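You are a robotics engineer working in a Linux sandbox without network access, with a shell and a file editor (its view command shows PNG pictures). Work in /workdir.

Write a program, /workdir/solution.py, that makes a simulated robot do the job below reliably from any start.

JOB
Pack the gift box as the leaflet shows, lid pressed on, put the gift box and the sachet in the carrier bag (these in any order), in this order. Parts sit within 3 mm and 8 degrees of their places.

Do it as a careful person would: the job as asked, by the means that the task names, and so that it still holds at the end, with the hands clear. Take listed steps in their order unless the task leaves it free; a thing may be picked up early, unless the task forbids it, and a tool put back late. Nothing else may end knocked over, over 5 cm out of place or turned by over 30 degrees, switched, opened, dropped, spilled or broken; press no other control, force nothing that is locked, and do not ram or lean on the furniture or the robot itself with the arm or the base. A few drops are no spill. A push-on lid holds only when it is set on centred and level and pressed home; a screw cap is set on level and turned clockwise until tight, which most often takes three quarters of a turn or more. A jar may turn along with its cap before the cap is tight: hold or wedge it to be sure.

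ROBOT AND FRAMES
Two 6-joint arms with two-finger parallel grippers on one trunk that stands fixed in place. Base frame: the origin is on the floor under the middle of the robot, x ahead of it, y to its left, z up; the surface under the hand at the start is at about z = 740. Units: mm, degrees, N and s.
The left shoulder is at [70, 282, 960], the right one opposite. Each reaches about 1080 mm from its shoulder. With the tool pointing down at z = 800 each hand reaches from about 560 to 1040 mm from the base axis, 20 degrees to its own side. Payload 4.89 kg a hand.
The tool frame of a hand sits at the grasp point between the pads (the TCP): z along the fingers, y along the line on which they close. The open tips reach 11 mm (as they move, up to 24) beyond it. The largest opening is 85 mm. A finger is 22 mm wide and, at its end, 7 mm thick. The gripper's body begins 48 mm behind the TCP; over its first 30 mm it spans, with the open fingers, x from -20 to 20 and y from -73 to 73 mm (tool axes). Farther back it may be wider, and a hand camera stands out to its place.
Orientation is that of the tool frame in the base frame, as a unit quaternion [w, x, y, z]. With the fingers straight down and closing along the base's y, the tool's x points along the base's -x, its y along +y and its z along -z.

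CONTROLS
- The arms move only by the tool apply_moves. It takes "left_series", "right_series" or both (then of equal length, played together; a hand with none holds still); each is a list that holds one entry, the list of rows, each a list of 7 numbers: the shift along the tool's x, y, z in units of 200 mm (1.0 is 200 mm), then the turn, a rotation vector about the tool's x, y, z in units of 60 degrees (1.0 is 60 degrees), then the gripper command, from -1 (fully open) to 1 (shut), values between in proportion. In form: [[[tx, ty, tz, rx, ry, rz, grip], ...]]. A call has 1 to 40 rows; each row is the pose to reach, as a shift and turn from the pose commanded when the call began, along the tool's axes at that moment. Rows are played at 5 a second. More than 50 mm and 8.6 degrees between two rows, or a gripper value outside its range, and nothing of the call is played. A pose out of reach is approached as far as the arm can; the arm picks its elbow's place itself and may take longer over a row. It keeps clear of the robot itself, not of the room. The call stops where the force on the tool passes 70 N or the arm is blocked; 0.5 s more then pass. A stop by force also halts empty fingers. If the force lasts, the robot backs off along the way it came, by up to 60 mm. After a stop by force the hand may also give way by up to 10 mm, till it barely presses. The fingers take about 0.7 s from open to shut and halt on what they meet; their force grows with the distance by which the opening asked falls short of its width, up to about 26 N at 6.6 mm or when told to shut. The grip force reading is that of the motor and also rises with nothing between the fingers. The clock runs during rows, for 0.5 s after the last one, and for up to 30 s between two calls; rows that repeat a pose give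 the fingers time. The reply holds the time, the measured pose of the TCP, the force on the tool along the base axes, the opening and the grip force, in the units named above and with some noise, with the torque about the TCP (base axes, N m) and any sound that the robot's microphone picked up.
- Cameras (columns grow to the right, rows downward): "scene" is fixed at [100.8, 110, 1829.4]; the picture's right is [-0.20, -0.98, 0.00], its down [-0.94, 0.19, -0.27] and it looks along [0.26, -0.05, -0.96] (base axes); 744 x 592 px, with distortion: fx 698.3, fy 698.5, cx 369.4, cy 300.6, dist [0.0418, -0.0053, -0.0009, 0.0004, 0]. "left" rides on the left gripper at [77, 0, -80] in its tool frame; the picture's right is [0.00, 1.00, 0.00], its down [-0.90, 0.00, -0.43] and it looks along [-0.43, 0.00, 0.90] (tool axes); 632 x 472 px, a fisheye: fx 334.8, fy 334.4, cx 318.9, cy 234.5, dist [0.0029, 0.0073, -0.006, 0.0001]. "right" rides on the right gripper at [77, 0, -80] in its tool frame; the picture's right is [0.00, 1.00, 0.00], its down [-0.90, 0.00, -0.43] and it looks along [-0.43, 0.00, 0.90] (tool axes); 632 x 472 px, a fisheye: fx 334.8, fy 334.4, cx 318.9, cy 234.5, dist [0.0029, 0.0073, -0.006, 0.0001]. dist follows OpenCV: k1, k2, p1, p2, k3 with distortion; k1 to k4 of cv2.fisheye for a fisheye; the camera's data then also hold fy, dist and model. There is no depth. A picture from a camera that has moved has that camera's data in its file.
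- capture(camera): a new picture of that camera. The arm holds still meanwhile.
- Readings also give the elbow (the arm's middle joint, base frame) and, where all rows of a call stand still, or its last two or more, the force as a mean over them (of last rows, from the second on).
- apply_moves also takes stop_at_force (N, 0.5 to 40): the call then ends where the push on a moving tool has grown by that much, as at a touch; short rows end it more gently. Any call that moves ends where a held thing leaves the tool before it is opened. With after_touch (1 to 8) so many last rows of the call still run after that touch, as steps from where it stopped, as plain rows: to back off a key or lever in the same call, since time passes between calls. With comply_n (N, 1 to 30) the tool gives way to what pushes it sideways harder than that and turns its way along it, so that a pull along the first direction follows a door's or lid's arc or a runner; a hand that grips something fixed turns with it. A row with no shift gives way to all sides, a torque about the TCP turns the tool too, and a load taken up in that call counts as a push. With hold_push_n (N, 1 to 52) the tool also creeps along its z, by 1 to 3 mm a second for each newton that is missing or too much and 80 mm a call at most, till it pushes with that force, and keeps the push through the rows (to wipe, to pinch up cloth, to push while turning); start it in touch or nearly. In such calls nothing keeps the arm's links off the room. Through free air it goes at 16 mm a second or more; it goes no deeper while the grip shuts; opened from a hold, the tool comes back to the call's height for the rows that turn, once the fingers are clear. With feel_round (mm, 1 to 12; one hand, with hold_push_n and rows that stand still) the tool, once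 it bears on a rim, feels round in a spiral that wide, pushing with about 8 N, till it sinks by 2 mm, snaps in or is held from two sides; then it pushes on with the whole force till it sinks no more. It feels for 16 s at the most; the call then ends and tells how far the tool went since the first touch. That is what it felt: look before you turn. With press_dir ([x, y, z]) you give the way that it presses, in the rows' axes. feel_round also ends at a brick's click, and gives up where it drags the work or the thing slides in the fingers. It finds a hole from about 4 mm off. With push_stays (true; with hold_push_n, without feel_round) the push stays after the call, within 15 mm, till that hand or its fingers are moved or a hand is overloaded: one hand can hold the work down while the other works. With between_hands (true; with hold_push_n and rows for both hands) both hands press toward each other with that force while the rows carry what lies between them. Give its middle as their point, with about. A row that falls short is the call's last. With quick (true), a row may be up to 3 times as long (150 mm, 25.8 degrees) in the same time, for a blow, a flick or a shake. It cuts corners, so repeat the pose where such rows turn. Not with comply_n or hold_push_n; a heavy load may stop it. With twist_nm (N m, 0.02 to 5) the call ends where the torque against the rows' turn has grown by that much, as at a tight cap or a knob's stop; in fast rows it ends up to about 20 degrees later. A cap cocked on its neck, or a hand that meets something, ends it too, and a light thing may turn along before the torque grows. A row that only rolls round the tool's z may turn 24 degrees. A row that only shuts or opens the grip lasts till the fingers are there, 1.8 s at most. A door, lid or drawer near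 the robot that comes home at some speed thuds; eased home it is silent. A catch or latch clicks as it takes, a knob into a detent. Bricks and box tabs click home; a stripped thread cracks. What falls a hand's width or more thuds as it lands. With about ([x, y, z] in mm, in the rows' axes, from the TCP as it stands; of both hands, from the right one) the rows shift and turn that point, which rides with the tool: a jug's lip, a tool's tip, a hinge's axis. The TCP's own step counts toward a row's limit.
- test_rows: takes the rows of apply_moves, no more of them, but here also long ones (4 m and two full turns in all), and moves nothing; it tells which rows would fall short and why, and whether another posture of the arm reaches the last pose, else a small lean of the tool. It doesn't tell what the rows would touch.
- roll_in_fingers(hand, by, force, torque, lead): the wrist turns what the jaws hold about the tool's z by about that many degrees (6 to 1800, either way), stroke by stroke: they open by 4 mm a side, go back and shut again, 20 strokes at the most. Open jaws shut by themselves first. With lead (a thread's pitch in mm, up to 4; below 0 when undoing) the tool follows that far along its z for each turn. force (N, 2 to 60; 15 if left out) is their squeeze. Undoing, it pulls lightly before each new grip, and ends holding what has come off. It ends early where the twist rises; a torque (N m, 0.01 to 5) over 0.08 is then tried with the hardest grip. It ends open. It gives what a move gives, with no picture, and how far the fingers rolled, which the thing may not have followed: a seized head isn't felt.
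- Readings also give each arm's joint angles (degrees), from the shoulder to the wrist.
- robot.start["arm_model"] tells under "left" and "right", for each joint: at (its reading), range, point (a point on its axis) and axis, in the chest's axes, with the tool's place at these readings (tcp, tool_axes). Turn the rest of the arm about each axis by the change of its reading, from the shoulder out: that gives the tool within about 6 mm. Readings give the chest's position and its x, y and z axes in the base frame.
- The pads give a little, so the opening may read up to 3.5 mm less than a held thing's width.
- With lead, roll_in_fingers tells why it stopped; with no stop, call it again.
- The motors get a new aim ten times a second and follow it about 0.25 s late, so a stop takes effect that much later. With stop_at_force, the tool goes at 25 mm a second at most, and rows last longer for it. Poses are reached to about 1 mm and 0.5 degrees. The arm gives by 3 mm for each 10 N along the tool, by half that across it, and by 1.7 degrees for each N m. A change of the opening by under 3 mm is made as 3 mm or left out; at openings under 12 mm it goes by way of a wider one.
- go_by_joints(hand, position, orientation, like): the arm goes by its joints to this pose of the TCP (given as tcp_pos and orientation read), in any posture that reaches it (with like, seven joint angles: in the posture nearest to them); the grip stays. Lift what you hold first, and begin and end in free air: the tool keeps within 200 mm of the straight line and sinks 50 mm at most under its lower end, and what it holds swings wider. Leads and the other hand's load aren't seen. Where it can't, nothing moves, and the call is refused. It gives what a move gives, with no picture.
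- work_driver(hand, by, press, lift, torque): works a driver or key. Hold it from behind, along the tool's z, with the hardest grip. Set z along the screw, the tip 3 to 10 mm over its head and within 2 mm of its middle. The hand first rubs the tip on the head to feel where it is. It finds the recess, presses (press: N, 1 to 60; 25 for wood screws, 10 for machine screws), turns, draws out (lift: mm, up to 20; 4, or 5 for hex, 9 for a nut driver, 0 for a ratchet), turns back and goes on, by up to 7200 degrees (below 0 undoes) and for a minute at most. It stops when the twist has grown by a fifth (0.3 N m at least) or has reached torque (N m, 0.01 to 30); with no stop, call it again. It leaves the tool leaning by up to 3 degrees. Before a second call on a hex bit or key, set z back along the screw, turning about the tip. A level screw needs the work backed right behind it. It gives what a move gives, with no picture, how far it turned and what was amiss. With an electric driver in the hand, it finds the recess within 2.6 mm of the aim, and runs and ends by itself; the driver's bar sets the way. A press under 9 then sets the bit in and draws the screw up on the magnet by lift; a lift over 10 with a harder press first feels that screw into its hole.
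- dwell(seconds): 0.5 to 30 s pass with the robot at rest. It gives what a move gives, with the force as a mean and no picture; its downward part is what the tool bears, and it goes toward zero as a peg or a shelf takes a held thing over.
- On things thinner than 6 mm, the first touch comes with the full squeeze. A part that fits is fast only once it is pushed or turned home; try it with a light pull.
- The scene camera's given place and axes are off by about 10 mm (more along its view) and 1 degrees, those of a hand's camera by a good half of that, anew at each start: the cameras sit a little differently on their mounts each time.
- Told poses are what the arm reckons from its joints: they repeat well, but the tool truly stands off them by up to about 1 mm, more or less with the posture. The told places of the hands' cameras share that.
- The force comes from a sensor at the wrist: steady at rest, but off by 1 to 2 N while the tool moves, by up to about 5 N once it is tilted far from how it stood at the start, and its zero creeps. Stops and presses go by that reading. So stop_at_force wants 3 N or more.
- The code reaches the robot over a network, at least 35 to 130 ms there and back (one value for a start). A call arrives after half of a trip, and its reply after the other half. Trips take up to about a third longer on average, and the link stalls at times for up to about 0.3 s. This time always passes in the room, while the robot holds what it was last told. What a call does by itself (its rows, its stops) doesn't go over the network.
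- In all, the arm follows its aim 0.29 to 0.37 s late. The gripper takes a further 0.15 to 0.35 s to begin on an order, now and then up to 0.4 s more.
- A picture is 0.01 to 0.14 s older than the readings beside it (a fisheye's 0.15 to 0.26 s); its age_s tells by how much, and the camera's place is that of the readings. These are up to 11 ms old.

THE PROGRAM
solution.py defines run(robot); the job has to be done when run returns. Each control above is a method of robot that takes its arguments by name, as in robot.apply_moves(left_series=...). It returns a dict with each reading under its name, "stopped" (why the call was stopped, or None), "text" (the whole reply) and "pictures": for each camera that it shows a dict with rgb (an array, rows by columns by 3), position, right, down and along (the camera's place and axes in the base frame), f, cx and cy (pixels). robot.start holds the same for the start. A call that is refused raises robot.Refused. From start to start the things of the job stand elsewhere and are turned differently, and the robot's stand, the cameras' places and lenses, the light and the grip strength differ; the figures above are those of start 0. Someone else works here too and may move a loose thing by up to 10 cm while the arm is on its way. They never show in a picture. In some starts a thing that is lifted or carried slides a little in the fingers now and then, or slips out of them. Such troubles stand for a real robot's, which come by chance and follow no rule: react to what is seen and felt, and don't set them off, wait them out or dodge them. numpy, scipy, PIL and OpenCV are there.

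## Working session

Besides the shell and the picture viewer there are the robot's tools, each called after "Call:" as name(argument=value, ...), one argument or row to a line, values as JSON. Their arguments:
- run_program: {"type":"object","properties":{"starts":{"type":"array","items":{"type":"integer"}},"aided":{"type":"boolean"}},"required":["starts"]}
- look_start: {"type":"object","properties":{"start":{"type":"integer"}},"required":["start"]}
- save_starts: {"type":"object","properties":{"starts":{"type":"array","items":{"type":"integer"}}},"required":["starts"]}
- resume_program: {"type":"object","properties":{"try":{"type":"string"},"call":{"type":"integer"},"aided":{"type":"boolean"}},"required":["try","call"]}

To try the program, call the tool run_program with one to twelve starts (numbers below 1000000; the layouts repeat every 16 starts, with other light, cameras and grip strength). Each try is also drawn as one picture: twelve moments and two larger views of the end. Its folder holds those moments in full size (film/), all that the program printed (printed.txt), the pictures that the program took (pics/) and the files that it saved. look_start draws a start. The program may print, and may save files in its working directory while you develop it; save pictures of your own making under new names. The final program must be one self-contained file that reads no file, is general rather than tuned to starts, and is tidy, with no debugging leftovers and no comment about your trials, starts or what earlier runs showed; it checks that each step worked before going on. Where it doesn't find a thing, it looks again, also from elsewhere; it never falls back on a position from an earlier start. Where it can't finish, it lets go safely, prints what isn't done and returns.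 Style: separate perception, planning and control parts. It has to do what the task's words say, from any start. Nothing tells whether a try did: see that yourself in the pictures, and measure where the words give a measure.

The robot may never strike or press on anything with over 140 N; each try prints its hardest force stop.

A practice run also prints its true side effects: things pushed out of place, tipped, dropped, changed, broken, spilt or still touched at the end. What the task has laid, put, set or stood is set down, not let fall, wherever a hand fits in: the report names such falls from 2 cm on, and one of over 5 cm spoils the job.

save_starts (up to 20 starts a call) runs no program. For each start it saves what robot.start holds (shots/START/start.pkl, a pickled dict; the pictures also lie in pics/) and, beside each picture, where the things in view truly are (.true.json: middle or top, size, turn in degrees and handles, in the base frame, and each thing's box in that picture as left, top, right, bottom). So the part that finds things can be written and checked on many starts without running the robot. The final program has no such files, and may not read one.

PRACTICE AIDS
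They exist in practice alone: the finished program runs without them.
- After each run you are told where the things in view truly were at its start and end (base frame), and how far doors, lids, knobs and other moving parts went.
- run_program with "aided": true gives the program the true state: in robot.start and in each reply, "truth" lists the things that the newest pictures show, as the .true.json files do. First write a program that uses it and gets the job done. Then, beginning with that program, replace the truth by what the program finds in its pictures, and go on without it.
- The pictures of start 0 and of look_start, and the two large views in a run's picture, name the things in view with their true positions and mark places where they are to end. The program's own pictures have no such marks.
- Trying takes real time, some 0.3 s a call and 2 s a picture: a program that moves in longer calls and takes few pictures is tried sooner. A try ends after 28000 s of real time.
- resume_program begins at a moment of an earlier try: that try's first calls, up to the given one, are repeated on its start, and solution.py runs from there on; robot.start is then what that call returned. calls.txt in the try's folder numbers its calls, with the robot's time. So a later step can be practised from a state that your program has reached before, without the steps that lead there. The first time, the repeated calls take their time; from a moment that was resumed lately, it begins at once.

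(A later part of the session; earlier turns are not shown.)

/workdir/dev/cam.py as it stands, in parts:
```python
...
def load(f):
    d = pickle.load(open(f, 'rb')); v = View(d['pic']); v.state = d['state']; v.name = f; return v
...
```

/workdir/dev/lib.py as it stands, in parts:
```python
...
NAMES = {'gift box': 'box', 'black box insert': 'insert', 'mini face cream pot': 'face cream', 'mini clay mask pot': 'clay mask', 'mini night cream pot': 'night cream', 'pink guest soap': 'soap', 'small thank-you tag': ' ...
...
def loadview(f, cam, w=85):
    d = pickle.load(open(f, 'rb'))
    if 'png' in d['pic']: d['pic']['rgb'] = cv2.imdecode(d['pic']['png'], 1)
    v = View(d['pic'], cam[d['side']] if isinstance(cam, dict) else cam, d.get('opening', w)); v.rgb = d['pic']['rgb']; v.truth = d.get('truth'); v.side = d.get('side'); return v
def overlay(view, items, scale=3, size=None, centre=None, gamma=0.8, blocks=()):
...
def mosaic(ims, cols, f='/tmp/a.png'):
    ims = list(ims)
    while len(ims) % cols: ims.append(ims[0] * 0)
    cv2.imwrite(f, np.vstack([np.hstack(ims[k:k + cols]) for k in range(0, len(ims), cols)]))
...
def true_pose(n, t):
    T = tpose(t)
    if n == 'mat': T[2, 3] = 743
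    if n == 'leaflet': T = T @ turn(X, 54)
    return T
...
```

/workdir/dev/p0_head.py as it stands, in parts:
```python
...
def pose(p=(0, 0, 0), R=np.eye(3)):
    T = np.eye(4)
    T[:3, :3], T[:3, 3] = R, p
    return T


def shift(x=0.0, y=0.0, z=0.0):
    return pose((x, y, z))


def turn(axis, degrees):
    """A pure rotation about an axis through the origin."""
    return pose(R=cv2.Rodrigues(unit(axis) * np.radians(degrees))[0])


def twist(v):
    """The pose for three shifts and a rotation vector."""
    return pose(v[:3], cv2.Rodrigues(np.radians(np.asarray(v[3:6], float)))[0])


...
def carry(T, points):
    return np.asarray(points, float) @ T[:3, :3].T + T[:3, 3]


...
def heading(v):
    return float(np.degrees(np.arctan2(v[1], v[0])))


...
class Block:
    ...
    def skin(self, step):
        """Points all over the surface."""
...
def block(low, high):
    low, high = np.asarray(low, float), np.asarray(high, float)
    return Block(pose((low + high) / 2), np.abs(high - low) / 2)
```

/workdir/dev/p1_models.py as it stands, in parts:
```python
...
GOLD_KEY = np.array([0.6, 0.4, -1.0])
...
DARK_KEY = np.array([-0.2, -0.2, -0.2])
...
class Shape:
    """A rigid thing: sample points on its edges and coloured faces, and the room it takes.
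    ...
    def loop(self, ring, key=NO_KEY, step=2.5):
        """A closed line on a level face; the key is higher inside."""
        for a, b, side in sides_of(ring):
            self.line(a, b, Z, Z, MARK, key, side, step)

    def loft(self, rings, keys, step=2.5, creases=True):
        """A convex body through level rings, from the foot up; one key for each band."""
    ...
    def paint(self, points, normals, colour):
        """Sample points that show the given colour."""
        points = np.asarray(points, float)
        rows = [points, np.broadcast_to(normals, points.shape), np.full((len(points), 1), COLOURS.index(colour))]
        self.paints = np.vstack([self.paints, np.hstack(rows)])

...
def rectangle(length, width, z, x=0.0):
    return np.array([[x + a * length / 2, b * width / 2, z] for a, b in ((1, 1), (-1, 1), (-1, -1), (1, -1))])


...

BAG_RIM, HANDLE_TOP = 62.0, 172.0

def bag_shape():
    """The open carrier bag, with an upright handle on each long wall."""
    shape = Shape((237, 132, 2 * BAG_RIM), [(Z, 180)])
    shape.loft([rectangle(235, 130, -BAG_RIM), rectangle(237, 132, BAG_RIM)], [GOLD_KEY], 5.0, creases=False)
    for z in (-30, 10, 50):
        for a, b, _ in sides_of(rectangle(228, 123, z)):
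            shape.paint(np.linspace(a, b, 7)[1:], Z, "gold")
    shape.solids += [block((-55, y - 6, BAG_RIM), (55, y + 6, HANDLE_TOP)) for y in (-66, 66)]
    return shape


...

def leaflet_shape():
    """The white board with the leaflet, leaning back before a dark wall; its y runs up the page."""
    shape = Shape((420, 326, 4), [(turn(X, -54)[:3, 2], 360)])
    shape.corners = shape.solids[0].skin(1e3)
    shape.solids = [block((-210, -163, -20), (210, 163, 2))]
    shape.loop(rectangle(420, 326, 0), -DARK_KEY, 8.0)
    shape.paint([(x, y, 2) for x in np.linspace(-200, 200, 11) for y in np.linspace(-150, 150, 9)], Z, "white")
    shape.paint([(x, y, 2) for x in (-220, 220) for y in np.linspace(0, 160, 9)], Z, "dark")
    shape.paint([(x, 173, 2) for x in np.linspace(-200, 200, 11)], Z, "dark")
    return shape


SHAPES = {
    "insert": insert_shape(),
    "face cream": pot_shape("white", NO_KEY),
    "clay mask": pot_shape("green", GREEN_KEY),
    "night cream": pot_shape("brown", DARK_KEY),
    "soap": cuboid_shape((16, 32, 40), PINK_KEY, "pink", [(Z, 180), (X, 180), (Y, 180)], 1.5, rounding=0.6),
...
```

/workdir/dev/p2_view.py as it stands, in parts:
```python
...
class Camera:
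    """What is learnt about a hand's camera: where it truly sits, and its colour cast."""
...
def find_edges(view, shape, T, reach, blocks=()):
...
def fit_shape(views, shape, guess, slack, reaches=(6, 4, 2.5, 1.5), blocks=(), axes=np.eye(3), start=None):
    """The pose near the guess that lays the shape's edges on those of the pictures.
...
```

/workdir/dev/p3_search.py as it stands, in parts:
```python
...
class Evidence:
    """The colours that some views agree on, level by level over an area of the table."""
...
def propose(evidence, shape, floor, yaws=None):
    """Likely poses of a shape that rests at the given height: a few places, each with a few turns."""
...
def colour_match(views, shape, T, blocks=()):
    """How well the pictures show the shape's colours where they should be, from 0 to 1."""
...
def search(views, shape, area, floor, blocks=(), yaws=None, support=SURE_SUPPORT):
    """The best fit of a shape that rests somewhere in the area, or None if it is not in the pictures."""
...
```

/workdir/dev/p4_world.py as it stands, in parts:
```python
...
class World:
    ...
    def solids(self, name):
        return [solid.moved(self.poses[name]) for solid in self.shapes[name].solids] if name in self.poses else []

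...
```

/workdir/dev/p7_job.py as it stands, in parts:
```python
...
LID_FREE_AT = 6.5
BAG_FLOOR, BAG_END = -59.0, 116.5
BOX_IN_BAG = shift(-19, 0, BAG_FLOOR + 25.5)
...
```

```bash
cd /workdir; grep -v '^#' runs/012_start3/log.txt | cut -c1-190 | head -150
```

```text
===== find the things 0
mat fixture (0.5753121147773899, array([517.91, -30.74, 750.21]), -91.67518380833292)
box refit 4 [0.9] 232 col 1.00 moved [-0.01 -0.    0.   -0.03  0.01 -0.01] at [ 607.24 -103.24  764.84] tilt 0.4
insert refit 4 [0.89, 0.83, 0.83] 242 col 1.01 moved [ 0.01 -0.   -0.   -0.01 -0.05 -0.01] at [ 511.04 -122.28  764.43] tilt 1.8
calibrated left [-3.64 -4.43  6.01 -0.59 -0.59  0.31] [0.96 0.94 0.93 0.94 0.94] [1.35 1.31 1.48] [array([ 503.58, -121.64,  757.56]), array([ 601.44, -103.36,  754.68])]
mat fixture None
leaflet fixture None
box refit 6 [0.6, 0.66, 0.67] 1052 col 0.91 moved [-0.63 -0.81  0.32 -0.08 -0.04  0.55] at [ 600.8  -104.17  755.  ] tilt 0.0
insert refit 6 [0.66, 0.73, 0.73] 1684 col 0.76 moved [-0.41 -0.06  0.44  0.    0.14  0.3 ] at [ 503.17 -121.7   758.01] tilt 0.0
lid refit 6 [0.74, 0.49, 0.49] 597 col 1.00 moved [-0.01 -0.   -0.    0.01  0.02  0.  ] at [ 381.11 -148.77  767.58] tilt 1.1
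sachet refit 6 [0.64, 0.72, 0.72] 492 col 0.76 moved [-0.05  0.08  0.75  0.35 -0.53 -0.05] at [614.92 174.76 793.5 ] tilt 0.0
clay mask refit 6 [0.56, 0.63, 0.62] 666 col 0.95 moved [-0.04 -0.06 -0.42 -0.45  1.75 -0.09] at [529.77 160.23 765.8 ] tilt 0.0
night cream refit 6 [0.56, 0.63, 0.63] 679 col 0.81 moved [-0.15 -0.02 -0.4   0.    0.5  -0.19] at [442.42 100.19 765.8 ] tilt 0.0
soap refit 6 [0.68, 0.72, 0.72] 689 col 1.01 moved [-0.07 -0.35 -1.86 -0.45  0.66 -0.42] at [598.12  65.19 765.7 ] tilt 0.0
face cream refit 6 [0.63, 0.51, 0.51] 537 col 0.90 moved [-0.04 -0.02  0.07 -0.01  0.25  0.  ] at [388.32  40.27 767.65] tilt 0.5
calibrated right [ 1.06  2.41 -6.02  0.15 -0.17 -0.56] [0.96 0.95 0.94 0.93 0.97] [1.43 1.36 1.53] [array([ 504.35, -122.74,  758.12]), array([ 601.87, -103.57,  754.86])]
bag refit 3 [0.8, 0.7, 0.7] 505 col 0.85 moved [0.   0.   0.03 0.01 0.01 0.  ] at [ 531.85 -470.76  804.89] tilt 0.9
===== pack the insert 0
insert transfers [('right', np.float64(0.1), True), ('left', np.float64(0.2), True), ('left', np.float64(1.1), True), ('right', np.float64(1.4), True)]
insert refit 1 [0.93, 1.0, 1.0] 350 col 1.02 moved [ 0.25  0.09 -0.11  0.17  0.24 -0.09] at [ 504.61 -122.65  758.  ] tilt 0.0
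insert refit 2 [0.92, 0.96, 0.96] 758 col 1.01 moved [ 0.21 -0.01  0.02 -0.   -0.01  0.05] at [ 504.82 -122.66  758.02] tilt 0.0
insert refit 3 [0.91, 0.93, 0.93] 1126 col 1.00 moved [ 0.15 -0.02  0.01 -0.   -0.    0.03] at [ 504.97 -122.69  758.03] tilt 0.0
insert lifted, weight 0.60 error [-0.38  0.   -0.94  0.   -0.13 -0.  ]
insert in hand [ 0.92  0.18 -0.64  0.35 -0.57 -0.02] s 0.76 313 [0.12 0.16 0.15 0.19 0.35 0.13]
box refit 1 [0.93, 1.01, 1.01] 148 col 0.99 moved [ 0.23 -0.07  0.14  0.04 -0.28  0.03] at [ 602.1  -103.64  755.  ] tilt 0.0
insert in hand [ 0.31 -0.04 -0.03 -0.07  0.7   0.  ] s 0.67 314 [0.17 0.14 0.14 0.16 0.37 0.16]
box refit 2 [0.91, 0.98, 0.98] 282 col 1.00 moved [ 0.08 -0.03  0.    0.    0.   -0.07] at [ 602.17 -103.68  755.  ] tilt 0.0
aim error [-0.12 -0.21  0.1   0.05 -0.11 -0.08]
insert PECK 0 short 0.8
insert SEAT [-0.45  1.22  0.77  0.03  0.04  0.03] s 0.91 319 col 0.88
===== pack the face cream 0
face cream transfers [('right', np.float64(-0.3), True), ('left', np.float64(0.0), True)]
face cream refit 1 [0.87, 0.66] 142 col 1.00 moved [-0.51 -1.07  1.15  0.05  0.23 -0.2 ] at [387.82  39.2  768.79] tilt 0.8
face cream refit 2 [0.78, 0.51] 280 col 1.00 moved [ 0.76 -0.57 -1.33  0.32  0.08  0.25] at [388.58  38.63 767.47] tilt 1.0
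face cream refit 3 [0.76, 0.52, 0.51] 419 col 1.01 moved [ 0.42 -0.31 -0.12 -0.76 -0.93 -0.44] at [389.    38.31 767.35] tilt 0.2
face cream lifted, weight 0.40 error [ 0.13  0.   -0.23  0.    0.28  0.  ]
face cream in hand [ 0.91  0.14 -0.5  -0.   -0.01  0.01] s 0.87 95 [0.34 0.14 0.51 0.44 0.48 1.  ]
box refit 1 [0.88, 0.91, 0.91] 344 col 0.78 moved [ 0.77  0.19 -0.    0.   -0.   -0.09] at [ 602.94 -103.48  755.  ] tilt 0.0
face cream in hand [-0.   -0.05 -0.06  0.16 -0.03  0.02] s 0.86 96 [0.35 0.14 0.53 0.42 0.5  1.  ]
box refit 2 [0.88, 0.87, 0.87] 617 col 0.86 moved [-0.28 -0.12  1.39 -0.22  1.51  0.07] at [ 602.67 -103.61  756.39] tilt 1.5
aim error [ 0.07  0.18 -0.08  0.06 -0.03  0.07]
face cream PECK 0 short 1.5
face cream SEAT [-0.36  0.22  1.38  0.04  1.5   0.08] s 0.85 93 col 0.84
===== pack the clay mask 0
clay mask transfers [('right', np.float64(-0.3), True), ('left', np.float64(0.1), True)]
clay mask refit 1 [0.78, 0.85, 0.85] 142 col 1.00 moved [ 0.23 -0.5   0.   -0.    0.   -0.04] at [530.   159.72 765.8 ] tilt 0.0
clay mask refit 2 [0.74, 0.79, 0.78] 280 col 1.01 moved [ 0.33  0.35  0.    0.   -0.    0.31] at [530.33 160.07 765.8 ] tilt 0.0
clay mask refit 3 [0.74, 0.72, 0.72] 420 col 1.01 moved [ 0.24 -0.5   1.37  0.16 -0.1  -0.1 ] at [530.57 159.57 767.17] tilt 0.2
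clay mask lifted, weight 0.70 error [-0.62 -0.    0.45  0.   -0.21 -0.  ]
clay mask in hand [ 1.08  0.09 -0.45  0.14  0.43 -0.01] s 0.80 94 [0.38 0.14 0.57 0.43 0.5  1.  ]
box refit 1 [0.9, 0.92, 0.92] 363 col 0.81 moved [ 0.28  0.27 -1.38  0.22 -1.51 -0.12] at [ 602.95 -103.34  755.  ] tilt 0.0
clay mask in hand [ 0.06  0.03 -0.15  0.04 -0.06  0.01] s 0.87 94 [0.35 0.13 0.52 0.39 0.5  1.  ]
box refit 2 [0.9, 0.87, 0.87] 680 col 0.89 moved [-0.27  0.03  0.89 -0.32  1.96  0.08] at [ 602.68 -103.31  755.89] tilt 2.0
aim error [-0.28  0.26 -0.33  0.12  0.15 -0.09]
clay mask PECK 0 short 1.5
clay mask SEAT [-0.24  0.27  1.75  0.25  1.13  0.11] s 0.82 95 col 0.88
===== pack the night cream 0
night cream transfers [('right', np.float64(-0.3), True), ('left', np.float64(0.1), True)]
night cream refit 1 [0.8, 0.85, 0.85] 142 col 0.90 moved [ 1.09 -0.86 -0.   -0.    0.    0.01] at [443.51  99.33 765.8 ] tilt 0.0
night cream refit 2 [0.75, 0.74, 0.73] 280 col 0.94 moved [ 0.58 -0.56  1.17 -0.67 -0.79  0.4 ] at [444.09  98.77 766.97] tilt 1.0
night cream refit 3 [0.53, 0.54, 0.54] 418 col 0.62 moved [-0.26  0.4  -1.17  0.67  0.79  0.02] at [443.83  99.17 765.8 ] tilt 0.0
TROUBLE the night cream is not where it was
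===== pack the night cream 1
box refit 6 [0.78, 0.85, 0.85] 1258 col 0.96 moved [ 1.04  0.19 -0.9   0.34 -1.96 -0.05] at [ 603.73 -103.12  754.99] tilt 0.0
lid refit 6 [0.88, 0.55, 0.56] 655 col 1.01 moved [ 1.24 -2.11 -0.94  0.03 -0.99  0.51] at [ 382.35 -150.89  766.64] tilt 0.1
sachet refit 6 [0.76, 0.8, 0.8] 442 col 0.79 moved [0.51 0.71 0.   0.   0.01 0.84] at [615.43 175.48 793.5 ] tilt 0.0
soap refit 6 [0.79, 0.85, 0.85] 566 col 0.98 moved [ 1.54  0.72  0.    0.   -0.    0.7 ] at [599.66  65.9  765.7 ] tilt 0.0
night cream refit 6 [0.7, 0.72, 0.72] 614 col 0.94 moved [ 0.18 -0.04 -1.01 -0.44  0.09  0.44] at [537.53  65.67 765.8 ] tilt 0.0
tag refit 6 [0.66, 0.73, 0.73] 739 col 0.94 moved [ 0.09  0.09 -0.69  0.31 -0.23 -0.25] at [503.07  22.88 766.  ] tilt 0.0
night cream transfers [('right', np.float64(-0.3), True), ('left', np.float64(0.1), True)]
night cream refit 1 [0.85, 0.87, 0.87] 142 col 0.95 moved [-0.39  0.08 -0.   -0.   -0.    0.01] at [537.14  65.75 765.8 ] tilt 0.0
night cream refit 2 [0.76, 0.74, 0.74] 280 col 0.97 moved [ 0.45 -0.77  1.11 -0.72 -0.39 -0.14] at [537.59  64.98 766.92] tilt 0.8
night cream refit 3 [0.73, 0.66, 0.66] 420 col 0.96 moved [ 0.1   0.03  0.39  0.13 -0.04 -0.32] at [537.69  65.02 767.31] tilt 0.7
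night cream lifted, weight 1.20 error [-0.1   0.   -0.19 -0.   -0.    0.  ]
night cream in hand [ 0.14  0.   -0.2   0.16 -1.09  0.01] s 0.71 94 [0.59 0.18 0.61 0.55 0.95 1.  ]
box refit 1 [0.88, 0.88, 0.88] 229 col 0.86 moved [-0.56  0.13  0.01 -0.01  0.   -0.06] at [ 603.17 -102.99  755.  ] tilt 0.0
night cream in hand [ 0.08 -0.08  0.05  0.19  0.29  0.01] s 0.61 95 [0.72 0.25 0.68 0.72 1.09 1.  ]
box refit 2 [0.88, 0.88, 0.88] 478 col 0.92 moved [-0.27 -0.26  0.79 -0.13  1.92  0.1 ] at [ 602.9  -103.25  755.79] tilt 1.9
aim error [ 0.25 -0.86 -0.29  0.23  0.12  0.45]
night cream PECK 0 short 1.3
night cream SEAT [ 0.86  0.1   2.04 -0.07  0.58  0.02] s 0.74 95 col 0.85
===== pack the soap 0
soap transfers [('right', np.float64(-0.2), True), ('left', np.float64(0.4), True)]
soap refit 1 [0.89, 0.92, 0.91] 122 col 1.01 moved [-0.74 -0.73 -0.   -0.    0.   -1.73] at [598.92  65.17 765.7 ] tilt 0.0
soap refit 2 [0.9, 0.82, 0.82] 254 col 1.02 moved [ 0.72  0.23  1.17  1.   -0.62 -0.54] at [599.64  65.4  766.87] tilt 1.2
soap refit 3 [0.91, 0.9, 0.9] 386 col 1.02 moved [-0.04  0.06  0.24 -0.03 -0.01  0.11] at [599.6   65.46 767.11] tilt 1.2
soap lifted, weight 0.30 error [-0.36  0.    0.24 -0.   -0.03  0.  ]
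soap in hand [ 1.76  0.31  0.42 -0.13 -0.18  0.07] s 0.78 80 [0.74 0.23 1.06 0.82 0.91 0.75]
box refit 1 [0.87, 0.9, 0.9] 229 col 0.90 moved [ 0.78  0.39 -0.79  0.13 -1.91  0.06] at [ 603.69 -102.86  755.  ] tilt 0.0
soap in hand [-0.29 -0.1   0.48  0.16  0.33 -0.06] s 0.85 80 [0.64 0.19 0.93 0.8  0.87 0.74]
box refit 2 [0.87, 0.89, 0.89] 458 col 0.94 moved [-0.04  0.1   0.    0.    0.   -0.05] at [ 603.64 -102.75  755.  ] tilt 0.0
aim error [0.23 0.35 0.29 0.07 0.45 0.05]
soap PECK 0 short 2.7
soap SEAT [ 0.15  1.48  1.91 -0.22  0.88  0.07] s 0.93 84 col 1.01
===== pack the tag 0
tag transfers [('right', np.float64(0.2), True), ('left', np.float64(0.3), True)]
tag refit 1 [0.85, 0.8, 0.8] 124 col 0.94 moved [-0.1  -1.24  1.57  0.72  0.48  0.47] at [502.97  21.63 767.58] tilt 0.9
tag refit 2 [0.89, 0.91, 0.91] 248 col 0.96 moved [ 0.63 -0.08 -1.57 -0.72 -0.48 -0.2 ] at [503.59  21.56 766.  ] tilt 0.0
tag refit 3 [0.9, 0.92, 0.92] 372 col 0.96 moved [-0.18 -0.03  0.   -0.   -0.    0.36] at [503.41  21.53 766.  ] tilt 0.0
tag lifted, weight 0.10 error [-0.54 -0.    0.09 -0.    0.16 -0.  ]
box refit 1 [0.85, 0.79, 0.79] 220 col 0.97 moved [-0.69 -0.5   1.85 -0.62  1.34  0.07] at [ 602.96 -103.25  756.85] tilt 1.5
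box refit 2 [0.84, 0.8, 0.8] 406 col 0.98 moved [-0.03 -0.29  0.52  0.2  -0.12  0.01] at [ 602.93 -103.54  757.37] tilt 1.3
aim error [-0.13 -0.45 -0.02  0.4   0.2   0.21]
tag PECK 0 short -3.0
tag SEAT [-2.68  0.18  0.28 -0.08  0.65  0.07] s 0.94 57 col 0.98
===== pack the lid 0
lid transfers [('left', np.float64(0.3), True), ('right', np.float64(0.4), True)]
lid refit 1 [0.96, 0.45, 0.31] 216 col 1.02 moved [-0.45  0.14  1.02 -0.02  0.4   0.08] at [ 381.9  -150.74  767.66] tilt 0.5
lid refit 2 [0.9, 0.36, 0.36] 356 col 1.02 moved [ 0.26  0.02 -0.2   0.13  0.79 -0.02] at [ 382.16 -150.72  767.45] tilt 1.3
lid refit 3 [0.89, 0.4, 0.39] 496 col 1.02 moved [ 0.13  0.23 -0.08 -0.09  0.17 -0.03] at [ 382.3  -150.49  767.37] tilt 1.4
lid lifted, weight 0.70 error [-0.07  0.    1.28 -0.    0.21  0.  ]
lid in hand [ 0.05  0.03  1.57  0.04 -0.11 -0.08] s 0.92 96 [0.13 0.19 0.25 0.92 0.24 0.08]
box refit 1 [0.86, 0.77, 0.77] 35 col 0.96 moved [ 0.31  2.03 -0.    0.19  0.02  0.08] at [ 603.23 -101.52  757.37] tilt 1.3
lid in hand [ 0.01  0.01  0.07  0.04  0.02 -0.01] s 0.90 96 [0.13 0.19 0.26 0.92 0.25 0.08]
box refit 2 [0.74, 0.83, 0.83] 77 col 0.99 moved [ 1.42 -0.16 -2.37  0.24 -1.25  0.16] at [ 604.66 -101.68  755.  ] tilt 0.0
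aim error [-0.05  0.68  0.13 -0.14 -0.07  0.07]
lid PECK 0 short 4.9
snapped True
lid SEAT [-0.07  1.04 -0.25  0.04  0.12  0.14] s 0.91 140 col 1.01
===== put the box into the bag 0
bag refit 3 [0.75, 0.65, 0.65] 517 col 0.84 moved [-0.37 -0.04  0.29 -0.13  0.52  0.05] at [ 531.48 -470.8   805.18] tilt 1.1
box transfers [('right', 0.4, True)]
box refit 1 [0.91, 0.99, 0.99] 222 col 1.02 moved [ 0.89  0.18 -0.1  -0.   -0.    0.1 ] at [ 605.55 -101.5   771.4 ] tilt 0.0
box refit 2 [0.9, 0.97, 0.97] 362 col 1.02 moved [ 0.14  0.04 -0.01 -0.    0.01 -0.  ] at [ 605.69 -101.46  771.4 ] tilt 0.0
box refit 3 [0.9, 0.98, 0.98] 502 col 1.02 moved [-0.01  0.29 -0.   -0.   -0.    0.01] at [ 605.68 -101.17  771.4 ] tilt 0.0
box lifted, weight 3.40 error [ 0.1   0.    0.34 -0.   -0.23  0.  ]
TROUBLE there is no free way for the right hand
===== put the box into the bag 1
sachet refit 6 [0.89, 0.89, 0.89] 123 col 0.88 moved [-0.78  0.82  0.1  -0.97  0.8   0.23] at [614.65 176.3  793.6 ] tilt 1.3
box transfers [('right', 0.2, True)]
box in hand [ 0.71 -0.04 -0.1  -0.05  0.44  0.06] s 0.45 97 [0.28 0.28 0.57 0.89 0.52 0.18]
bag refit 1 [0.5, 0.28, 0.25] 3 col 0.00 moved [0.27 0.5  0.16 0.43 0.01 0.04] at [ 531.75 -470.31  805.34] tilt 1.4
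TROUBLE the bag is not where it was
===== put the box into the bag 2
sachet refit 6 [0.69, 0.7, 0.7] 226 col 0.89 moved [ 0.07 -0.66 -0.1   0.97 -0.8  -0.83] at [614.73 175.64 793.5 ] tilt 0.0
TROUBLE the bag is not to be seen
===== put the box into the bag 3
sachet refit 6 [0.9, 0.89, 0.9] 151 col 0.85 moved [-0.35 -0.34  0.71 -0.41  1.04  0.52] at [614.37 175.3  794.21] tilt 1.1
TROUBLE the bag is not to be seen
===== put the box into the bag 4
sachet refit 6 [0.88, 0.92, 0.93] 110 col 0.79 moved [ 0.39 -0.49 -0.71  0.41 -1.04 -0.17] at [614.76 174.81 793.5 ] tilt 0.0
TROUBLE the bag is not to be seen
===== put the box into the bag 5
sachet refit 6 [0.84, 0.8, 0.8] 117 col 0.85 moved [ 0.06  1.44  0.58 -0.74  0.8   0.35] at [614.82 176.25 794.08] tilt 1.1
TROUBLE the bag is not to be seen
===== put the box into the bag 6
sachet refit 6 [0.91, 0.9, 0.9] 155 col 0.86 moved [-0.5  -1.02  0.23 -0.28  0.27 -0.27] at [614.32 175.24 794.31] tilt 1.5
TROUBLE the bag is not to be seen
box in hand [-0.43  0.2  -0.05  0.16 -0.14 -0.18] s 0.93 97 [0.15 0.23 0.22 0.83 0.21 0.07]
real 709
```

View /workdir/runs/012_start3/film.png

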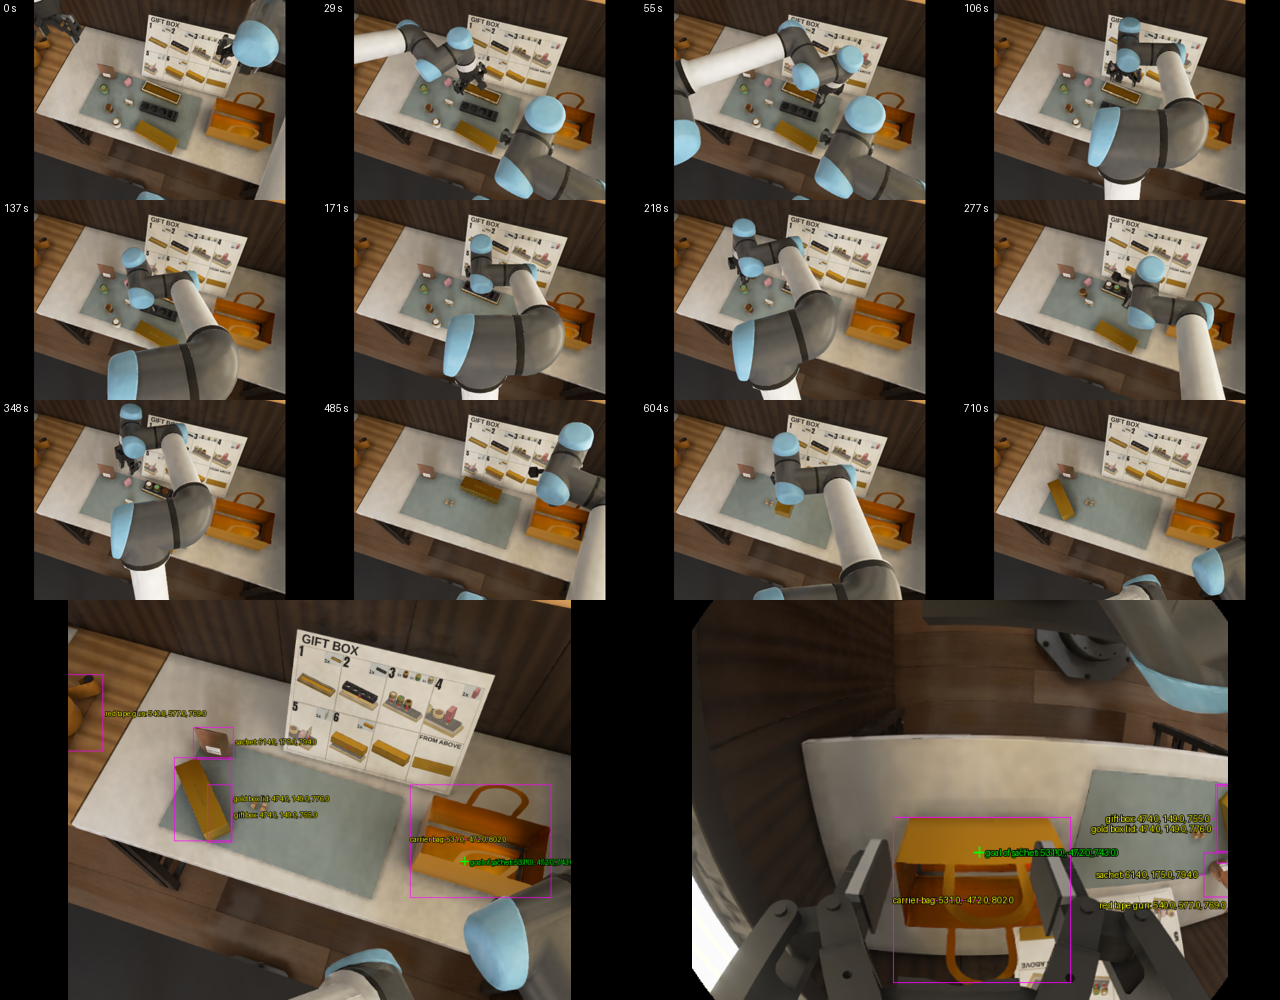

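```bash
cd /workdir; grep -n "capture\|fixture\|calibrated\|bag refit" runs/012_start3/log.txt | cut -c1-60 | head -32 | tr '\n' ';'; echo; grep -v '^#' runs/012_start5/log.txt | cut -c1-150 | grep -v refit | head; grep  "capture\|calibrated" runs/012_start5/log.txt | cut -c1-20 | head -32 | tr '\n' ';'; python - <<'EOF'
import pickle
d=pickle.load(open('/workdir/runs/012_start3/v014.pkl','rb'))
for t in d['truth'][:3]: print(t)
print({k:v for k,v in d['pic'].items() if k!='png'})
EOF
```

```text
5:#5 capture left;7:#8 capture left;9:#11 capture left;11:#14 capture left;12:mat fixture (0.5753121147773899, array([517.91, -30.74, 7;17:#18 capture left;19:#21 capture left;21:#24 capture left;23:#27 capture left;25:#30 capture left;26:calibrated left [-3.64 -4.43  6.01 -0.59 -0.59  0.31] [0.;27:mat fixture None;29:#33 capture left;31:#36 capture left;32:leaflet fixture None;34:#39 capture left;36:#42 capture left;38:#45 capture left;40:#48 capture left;42:#51 capture left;44:#54 capture left;55:#59 capture right;57:#62 capture right;59:#65 capture right;61:#68 capture right;63:#71 capture right;64:calibrated right [ 1.06  2.41 -6.02  0.15 -0.17 -0.56] [0;66:#74 capture right;68:#77 capture right;71:#81 capture right;72:bag refit 3 [0.8, 0.7, 0.7] 505 col 0.85 moved [0.   0.  ;76:#84 capture right;
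===== find the things 0
mat fixture (0.5167092071691026, array([400.75,  52.44, 743.88]), -92.84756741818008)
calibrated left [-3.11  0.25 -0.15 -0.05 -0.13 -0.01] [0.96 0.96 0.91 0.93 0.95] [1.05 1.03 1.15] [array([386.7 , -39.33, 757.25]), array([496.34,   4
mat fixture None
leaflet fixture None
calibrated right [-0.69 -0.85  2.19 -0.35 -0.12 -0.29] [0.95 0.93 0.93 0.94 0.95] [1.29 1.34 1.55] [array([387.4 , -38.61, 757.97]), array([497.11,   
TROUBLE the bag is not in view
===== find the things 1
TROUBLE the bag is not in view
===== find the things 2
#5 capture left;#8 capture left;#11 capture left;#14 capture left;#18 capture left;#21 capture left;#24 capture left;#27 capture left;#30 capture left;calibrated left [-3.;#33 capture left;#36 capture left;#39 capture left;#42 capture left;#45 capture left;#48 capture left;#51 capture left;#54 capture left;#59 capture right;#62 capture right;#65 capture right;#68 capture right;#71 capture right;calibrated right [-0;#74 capture right;#77 capture right;#81 capture right;#84 capture right;#87 capture right;#90 capture right;#93 capture right;#96 capture right;{'name': 'gift box', 'centre': [601.0, -104.0, 755.0], 'size': [190.0, 58.0, 18.0], 'yaw': 83.0, 'tilt': 0, 'foot_top_z': [746.0, 764.0]}
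{'name': 'black box insert', 'centre': [504.0, -123.0, 758.0], 'size': [176.0, 44.0, 24.0], 'yaw': -92.0, 'tilt': 0, 'foot_top_z': [746.0, 770.0]}
{'name': 'mini face cream pot', 'centre': [388.0, 38.0, 766.0], 'size': [34.0, 34.0, 40.0], 'yaw': 48.0, 'tilt': 0, 'foot_top_z': [746.0, 786.0]}
{'position': array([ 360.5,  -35.9, 1096.9]), 'right': array([ 1.    ,  0.0023, -0.0048]), 'down': array([ 0.0031, -0.9828,  0.1842]), 'along': array([-0.0042, -0.1842, -0.9828]), 'f': 334.8, 'cx': 318.9, 'cy': 234.5, 'fy': 334.4, 'dist': array([ 0.0029,  0.0073, -0.006 ,  0.0001]), 'model': 'fisheye', 'age_s': 0.216}
```

```bash
cd /workdir; cat >> dev/lib.py <<'EOF'
def run_cams(d):
    """Cameras as calibrated in a run's log."""
    import re
    cams = {'left': Camera(), 'right': Camera()}
    for l in open(d + '/log.txt'):
        if l.startswith('calibrated'):
            a = [np.array(x.split(), float) for x in re.findall(r'\[([-\d\.\s]+)\]', l)[:3]]
            cams[l.split()[1]] = Camera(pose(a[0][:3], twist(a[0])[:3, :3]), a[2], 2.0)
    return cams
def run_views(d, nums, cams=None):
    cams = cams or run_cams(d)
    return [loadview(f'{d}/v{n:03d}.pkl', cams) for n in nums]
def truths(V):
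    tr = {}
    for v in V:
        for t in v.truth or []:
            tr[{**NAMES, 'gift kit board': 'mat', 'gift box leaflet': 'leaflet'}.get(t['name'], t['name'])] = t
    return tr
EOF
cat > /tmp/t11.py <<'EOF'
exec(open('/workdir/dev/lib.py').read())
ims=[]
for d in ('runs/012_start3','runs/012_start5'):
    V=run_views(d,[33,36,74,77,81]); tr=truths(V+run_views(d,[5,8,11,14]))
    print(tr.get('leaflet'),tr['bag'],tr.get('mat'))
    for v in V[:2]: ims.append(overlay(v,[(SHAPES['leaflet'],true_pose('leaflet',tr['leaflet']))],1))
    for v in V[2:]: ims.append(overlay(v,[(SHAPES['bag'],true_pose('bag',tr['bag']))],1))
    ims.append(ims[-1]*0)
mosaic(ims,3)
EOF
python /tmp/t11.py
```

```text
{'name': 'gift box leaflet', 'centre': [766.0, -187.0, 873.0], 'size': [420.0, 193.0, 265.0], 'yaw': -90.0, 'tilt': 0, 'foot_top_z': [740.0, 1005.0]} {'name': 'carrier bag', 'centre': [531.0, -472.0, 802.0], 'corners': [[596.0, -590.0, 740.0], [596.0, -355.0, 740.0], [466.0, -354.0, 803.0], [466.0, -589.0, 740.0]], 'top_z': 972.0} {'name': 'gift kit board', 'centre': [511.0, -33.0, 751.0], 'size': [520.0, 260.0, 22.0], 'yaw': -92.0, 'tilt': 0, 'foot_top_z': [740.0, 762.0]}
{'name': 'gift box leaflet', 'centre': [675.0, -148.0, 873.0], 'size': [420.0, 193.0, 265.0], 'yaw': -90.0, 'tilt': 0, 'foot_top_z': [740.0, 1005.0]} {'name': 'carrier bag', 'centre': [431.0, -372.0, 802.0], 'corners': [[496.0, -490.0, 740.0], [496.0, -255.0, 740.0], [366.0, -254.0, 803.0], [366.0, -489.0, 740.0]], 'top_z': 972.0} {'name': 'gift kit board', 'centre': [397.0, 50.0, 751.0], 'size': [520.0, 260.0, 22.0], 'yaw': -93.0, 'tilt': 0, 'foot_top_z': [740.0, 762.0]}
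```

View /tmp/a.png

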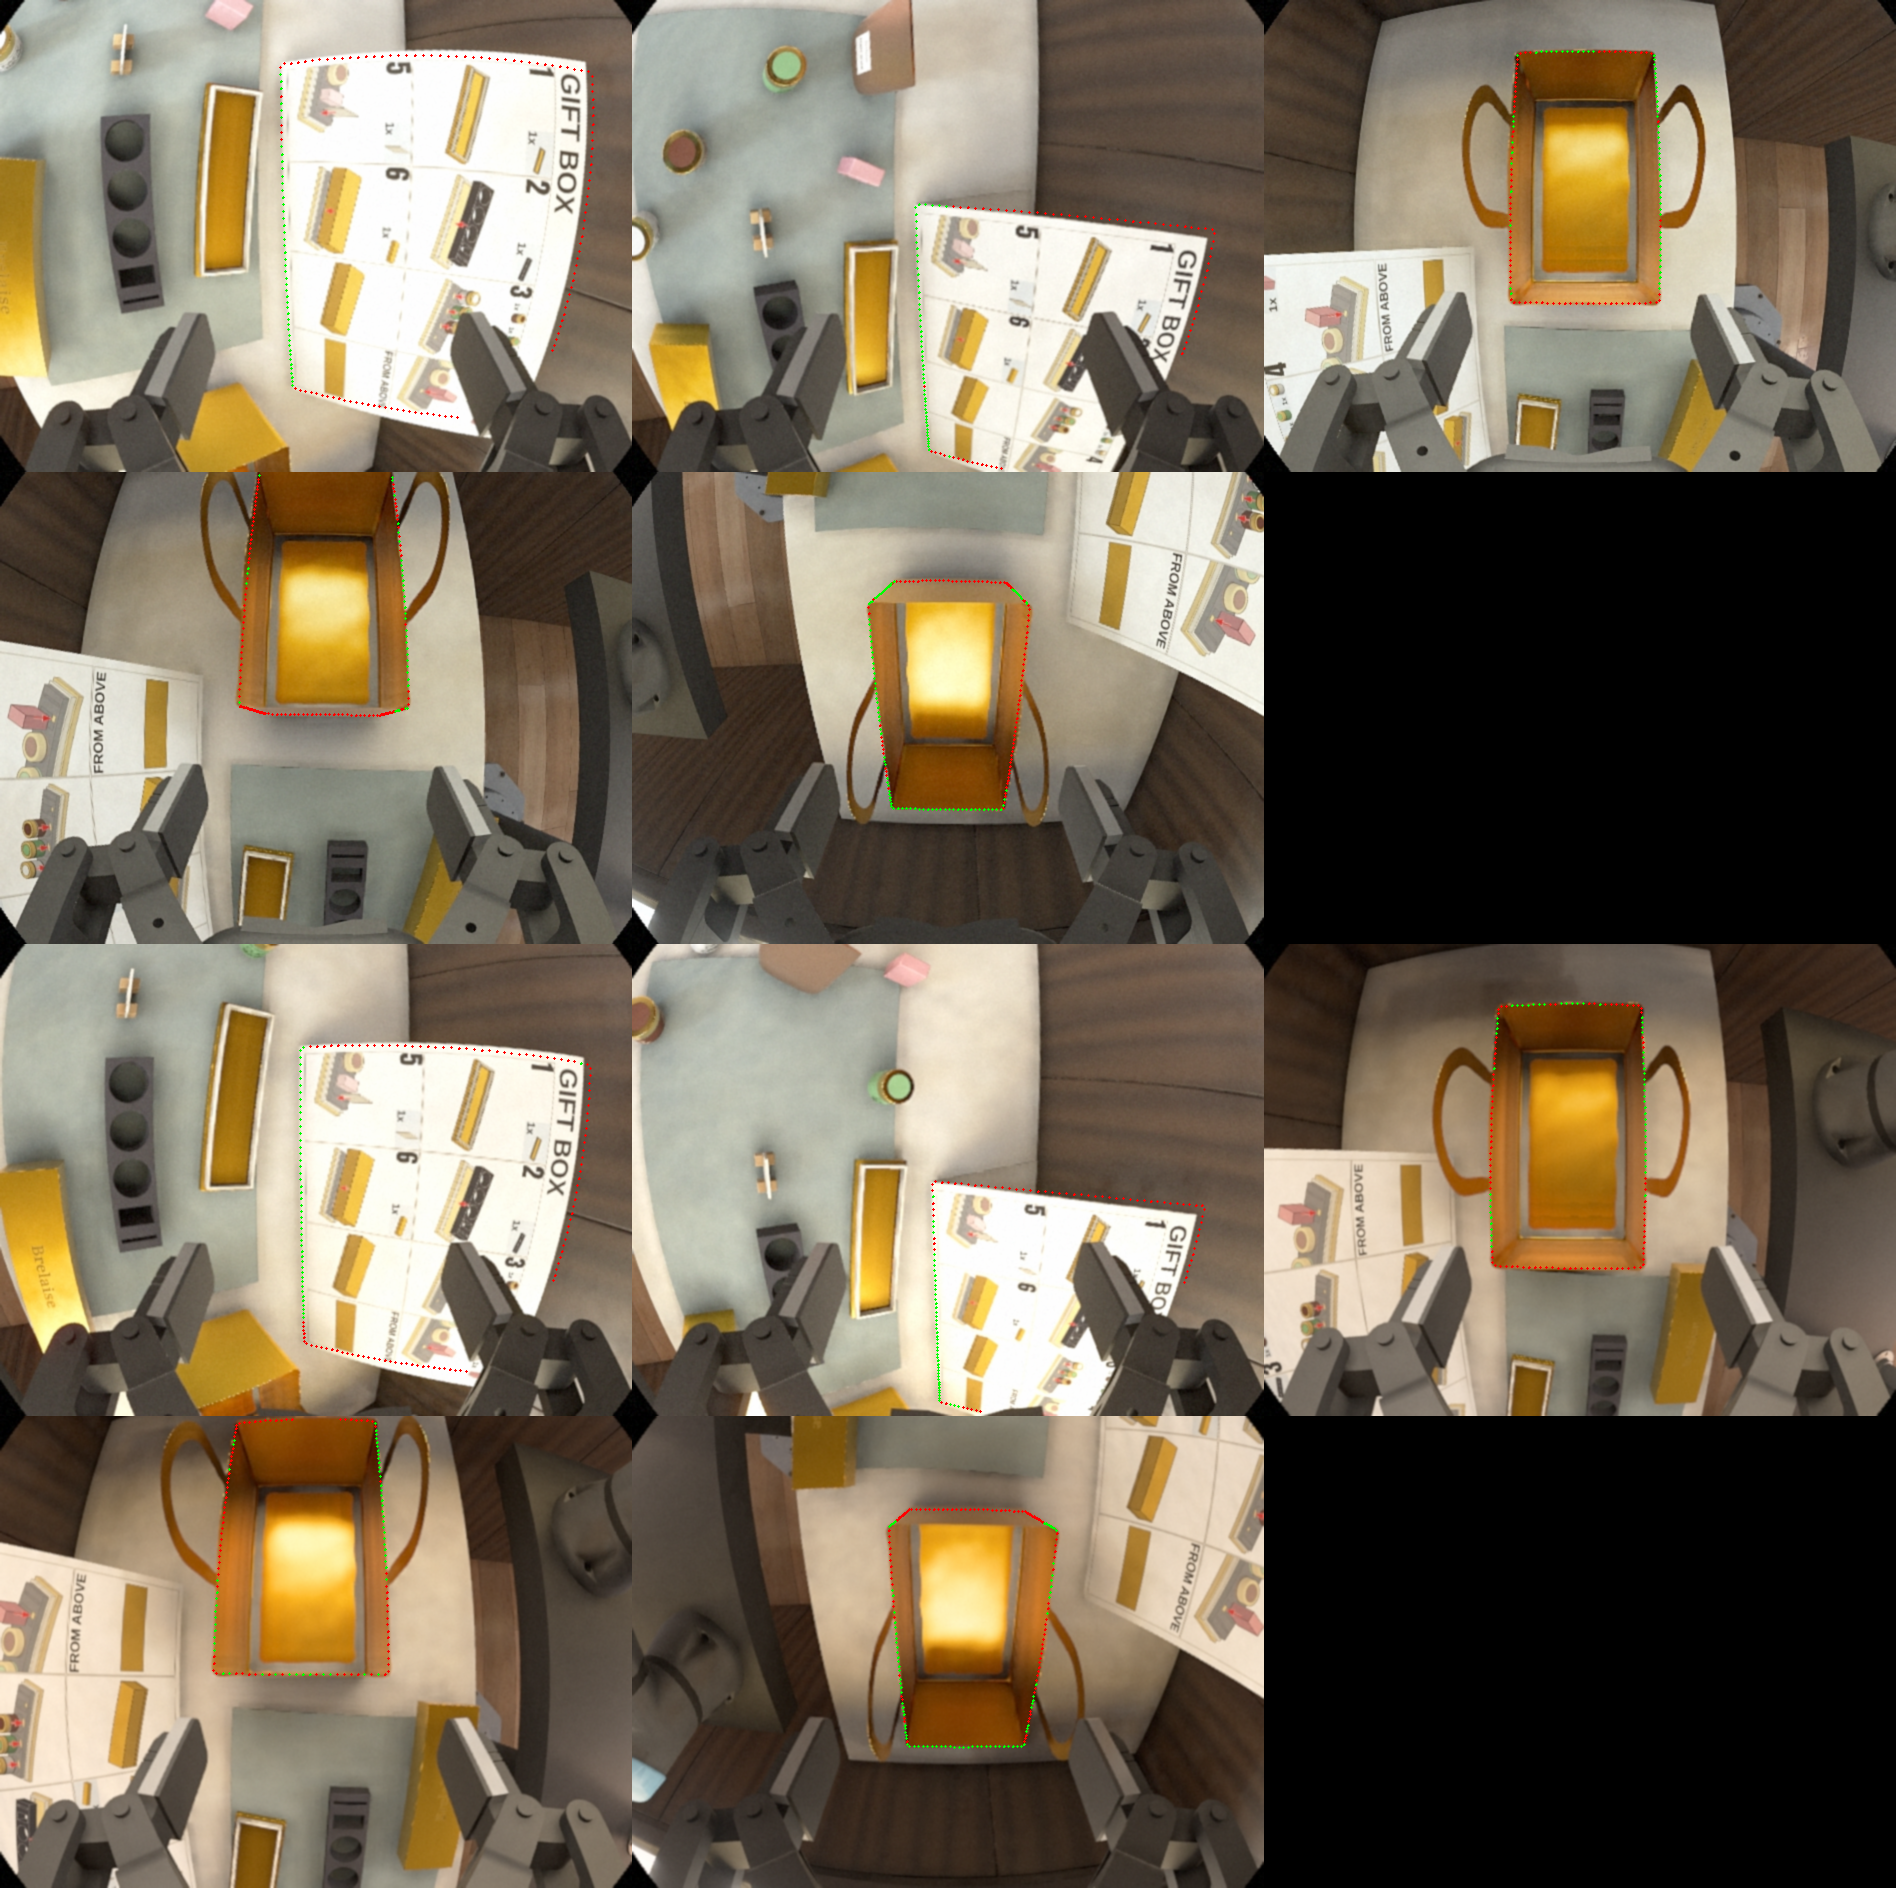

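```bash
cd /workdir; cat > /tmp/t12.py <<'EOF'
exec(open('/workdir/dev/lib.py').read())
from scipy.optimize import least_squares
def pfit(make, p0, sets, reaches=(12,8,5,3,2,1.5)):
    p=np.array(p0,float)
    for reach in reaches:
        J,r,w=[],[],[]
        for k,(V,Tf) in enumerate(sets):
            shape,T=make(p,k,Tf)
            ders=[]
            for i in range(len(p)):
                q=p.copy(); q[i]+=1e-3
                s2,T2=make(q,k,Tf)
                if len(s2.edges)!=len(shape.edges):
                    q[i]-=2e-3; s2,T2=make(q,k,Tf); sg=-1
                else: sg=1
                ders.append(sg*(carry(T2,s2.edges[:,:3])-carry(T,shape.edges[:,:3]))/1e-3)
            for v in V:
                e=find_edges(v,shape,T,reach)
                J.append(np.stack([(e.gradient*d[e.index]).sum(1) for d in ders],1)); r.append(e.offset); w.append(e.weight)
        J,r,w=np.vstack(J),np.concatenate(r),np.concatenate(w)
        st=np.zeros(len(p))
        for _ in range(3):
            ww=w/(1+((r-J@st)/max(.5,.4*reach))**2)**2
            st=np.linalg.solve(J.T*ww@J+1e-3*np.eye(len(p)),J.T*ww@r)
        p+=st
    print(p, 'support',(w*np.exp(-.5*((r-J@st)/.9)**2)).mean())
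    return p
D=['runs/012_start3','runs/012_start5']
tr=[truths(run_views(d,[5,8,11,14,33,36,74])) for d in D]
def leaf(p,k,t):
    s=Shape((p[0],p[1],4),[(Z,360)]); s.loop(rectangle(p[0],p[1],0),-DARK_KEY,8.0)
    return s, pose(np.array(t['centre'])+(p[3],p[4],p[5]))@turn(Z,-90)@turn(X,p[2])
def bag(p,k,t):
    s=Shape((237,132,124),[(Z,180)]); s.loft([rectangle(p[0],p[1],-62),rectangle(p[2],p[3],p[4])],[GOLD_KEY],5.0,creases=False)
    return s, pose(np.array(t['centre'])+(p[5+3*k],p[6+3*k],0))@turn(Z,-90+p[7+3*k])
if __name__=='__main__':
  pfit(leaf,[420,300,62,-20,0,0],[(run_views(d,[33,36]),t['leaflet']) for d,t in zip(D,tr)],(25,18,12,8,5,3,2,1.5))
  pfit(bag,[235,130,237,132,62,0,0,0,0,0,0],[(run_views(d,[74,77,81]),t['bag']) for d,t in zip(D,tr)])
EOF
python /tmp/t12.py
```

```text
[420.01 301.34  60.23 -23.16   0.66   1.83] support 0.84070920835985
[238.19 128.56 238.07 133.25  62.89   1.21   0.44   0.25   0.22   0.82   0.29] support 0.7755584182782378
```

```bash
cd /workdir; python - <<'EOF'
def sub(f,a,b,n=1):
    s=open(f).read(); assert a in s,(f,a); open(f,'w').write(s.replace(a,b,n))
s=open('dev/p1_models.py').read()
i=s.index('def leaflet_shape'); j=s.index('SHAPES = {')
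s=s[:i]+'''def leaflet_shape():
    """The white board with the leaflet, leaning back before a dark wall; its y runs up the page."""
    shape = Shape((420, 301, 4), [(turn(X, -60)[:3, 2], 360)])
    shape.corners = shape.solids[0].skin(1e3)
    shape.solids = [block((-210, -152, -20), (210, 152, 2))]
    shape.loop(rectangle(420, 301, 0), -DARK_KEY, 8.0)
    shape.paint([(x, y, 2) for x in np.linspace(-200, 200, 11) for y in np.linspace(-140, 140, 9)], Z, "white")
    shape.paint([(x, y, 2) for x in (-222, 222) for y in np.linspace(50, 150, 9)], Z, "dark")
    shape.paint([(x, 163, 2) for x in np.linspace(-200, 200, 11)], Z, "dark")
    return shape


'''+s[j:]
s=s.replace('BAG_RIM, HANDLE_TOP = 62.0, 172.0','BAG_RIM, HANDLE_TOP = 62.5, 171.5')
s=s.replace('Shape((237, 132, 2 * BAG_RIM)','Shape((238, 133, 2 * BAG_RIM)')
s=s.replace('rectangle(235, 130, -BAG_RIM), rectangle(237, 132, BAG_RIM)','rectangle(237, 130, -BAG_RIM), rectangle(238, 133.3, BAG_RIM)')
open('dev/p1_models.py','w').write(s)
sub('dev/p7_job.py','BAG_FLOOR, BAG_END = -59.0, 116.5','BAG_FLOOR, BAG_END = -59.5, 116.5')
sub('dev/lib.py',"if n == 'leaflet': T = T @ turn(X, 54)","if n == 'leaflet': T = shift(-23, 0, 1) @ T @ turn(X, 60)")
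EOF
cat > /tmp/t13.py <<'EOF'
exec(open('/workdir/dev/lib.py').read())
for d in ('runs/012_start3','runs/012_start5'):
    V=run_views(d,[74,77,81]); tr=truths(V+run_views(d,[5,8,11,14,33]))
    T=true_pose('bag',tr['bag']); sh=SHAPES['bag']
    c=T[:3,3]; area=[(c[0]-220,c[0]+220),(c[1]-220,c[1]+220)]
    ev=Evidence(V,area,5.3,[])
    for P in propose(ev,sh,743):
        f=fit_shape(V,sh,P,[12,12,12,2,2,15],(9,6,4,2.5)); f=fit_shape(V,sh,f.T,[12,12,12,2,2,15],(4,3,2,1.5,1.5))
        print(P[:3,3],heading(P[:3,0]),'->',f.T[:3,3],round(f.support,2),round(colour_match(V,sh,f.T),2))
    f=fit_shape(V,sh,T,[5,5,5,2,2,5]); print('true',f.T[:3,3],f.support,colour_match(V,sh,f.T))
    V=run_views(d,[33,36]); c=true_pose('leaflet',tr['leaflet'])[:3,3]
    f=search(V,SHAPES['leaflet'],[(c[0]-150,c[0]+150),(c[1]-300,c[1]+330)],740,[],[-90],0.3); print(c,f and (f.T[:3,3],f.support,colour_match(V,SHAPES['leaflet'],f.T)))
EOF
python /tmp/t13.py
```

```text
[ 533.6 -480.   805.5] 91.865838076346 -> [ 531.93 -471.59  802.4 ] 0.8 0.86
[ 528.3 -586.   805.5] 88.03809482316493 -> [ 532.33 -584.75  800.26] 0.3 0.72
[ 533.6 -358.1  805.5] 88.03809482316493 -> [ 532.04 -356.28  802.9 ] 0.36 0.51
[ 639.6 -554.2  805.5] 0.0 -> [ 649.16 -558.81  796.02] 0.03 0.44
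true [ 531.95 -471.55  802.47] 0.8017214176520344 0.8587962830291208
[ 743. -187.  874.] None
[ 433.6 -385.3  805.5] 91.865838076346 -> [ 431.11 -386.74  801.63] 0.44 0.91
[ 433.6 -491.3  805.5] 91.865838076346 -> [ 431.41 -483.28  801.42] 0.26 0.67
[ 433.6 -528.4  805.5] 91.865838076346 -> [ 426.37 -523.5   806.92] 0.2 0.69
[ 428.3 -258.1  805.5] 91.865838076346 -> [ 430.58 -260.89  802.37] 0.36 0.52
[ 401.8 -231.6  805.5] 118.66004084861359 -> [ 398.77 -229.57  805.85] 0.05 0.56
true [ 431.14 -371.22  802.45] 0.7443956545730441 0.8625976333670768
[ 652. -148.  874.] (array([ 695.45, -140.95,  866.62]), 0.32712290301096486, 0.7360008242041148)
```

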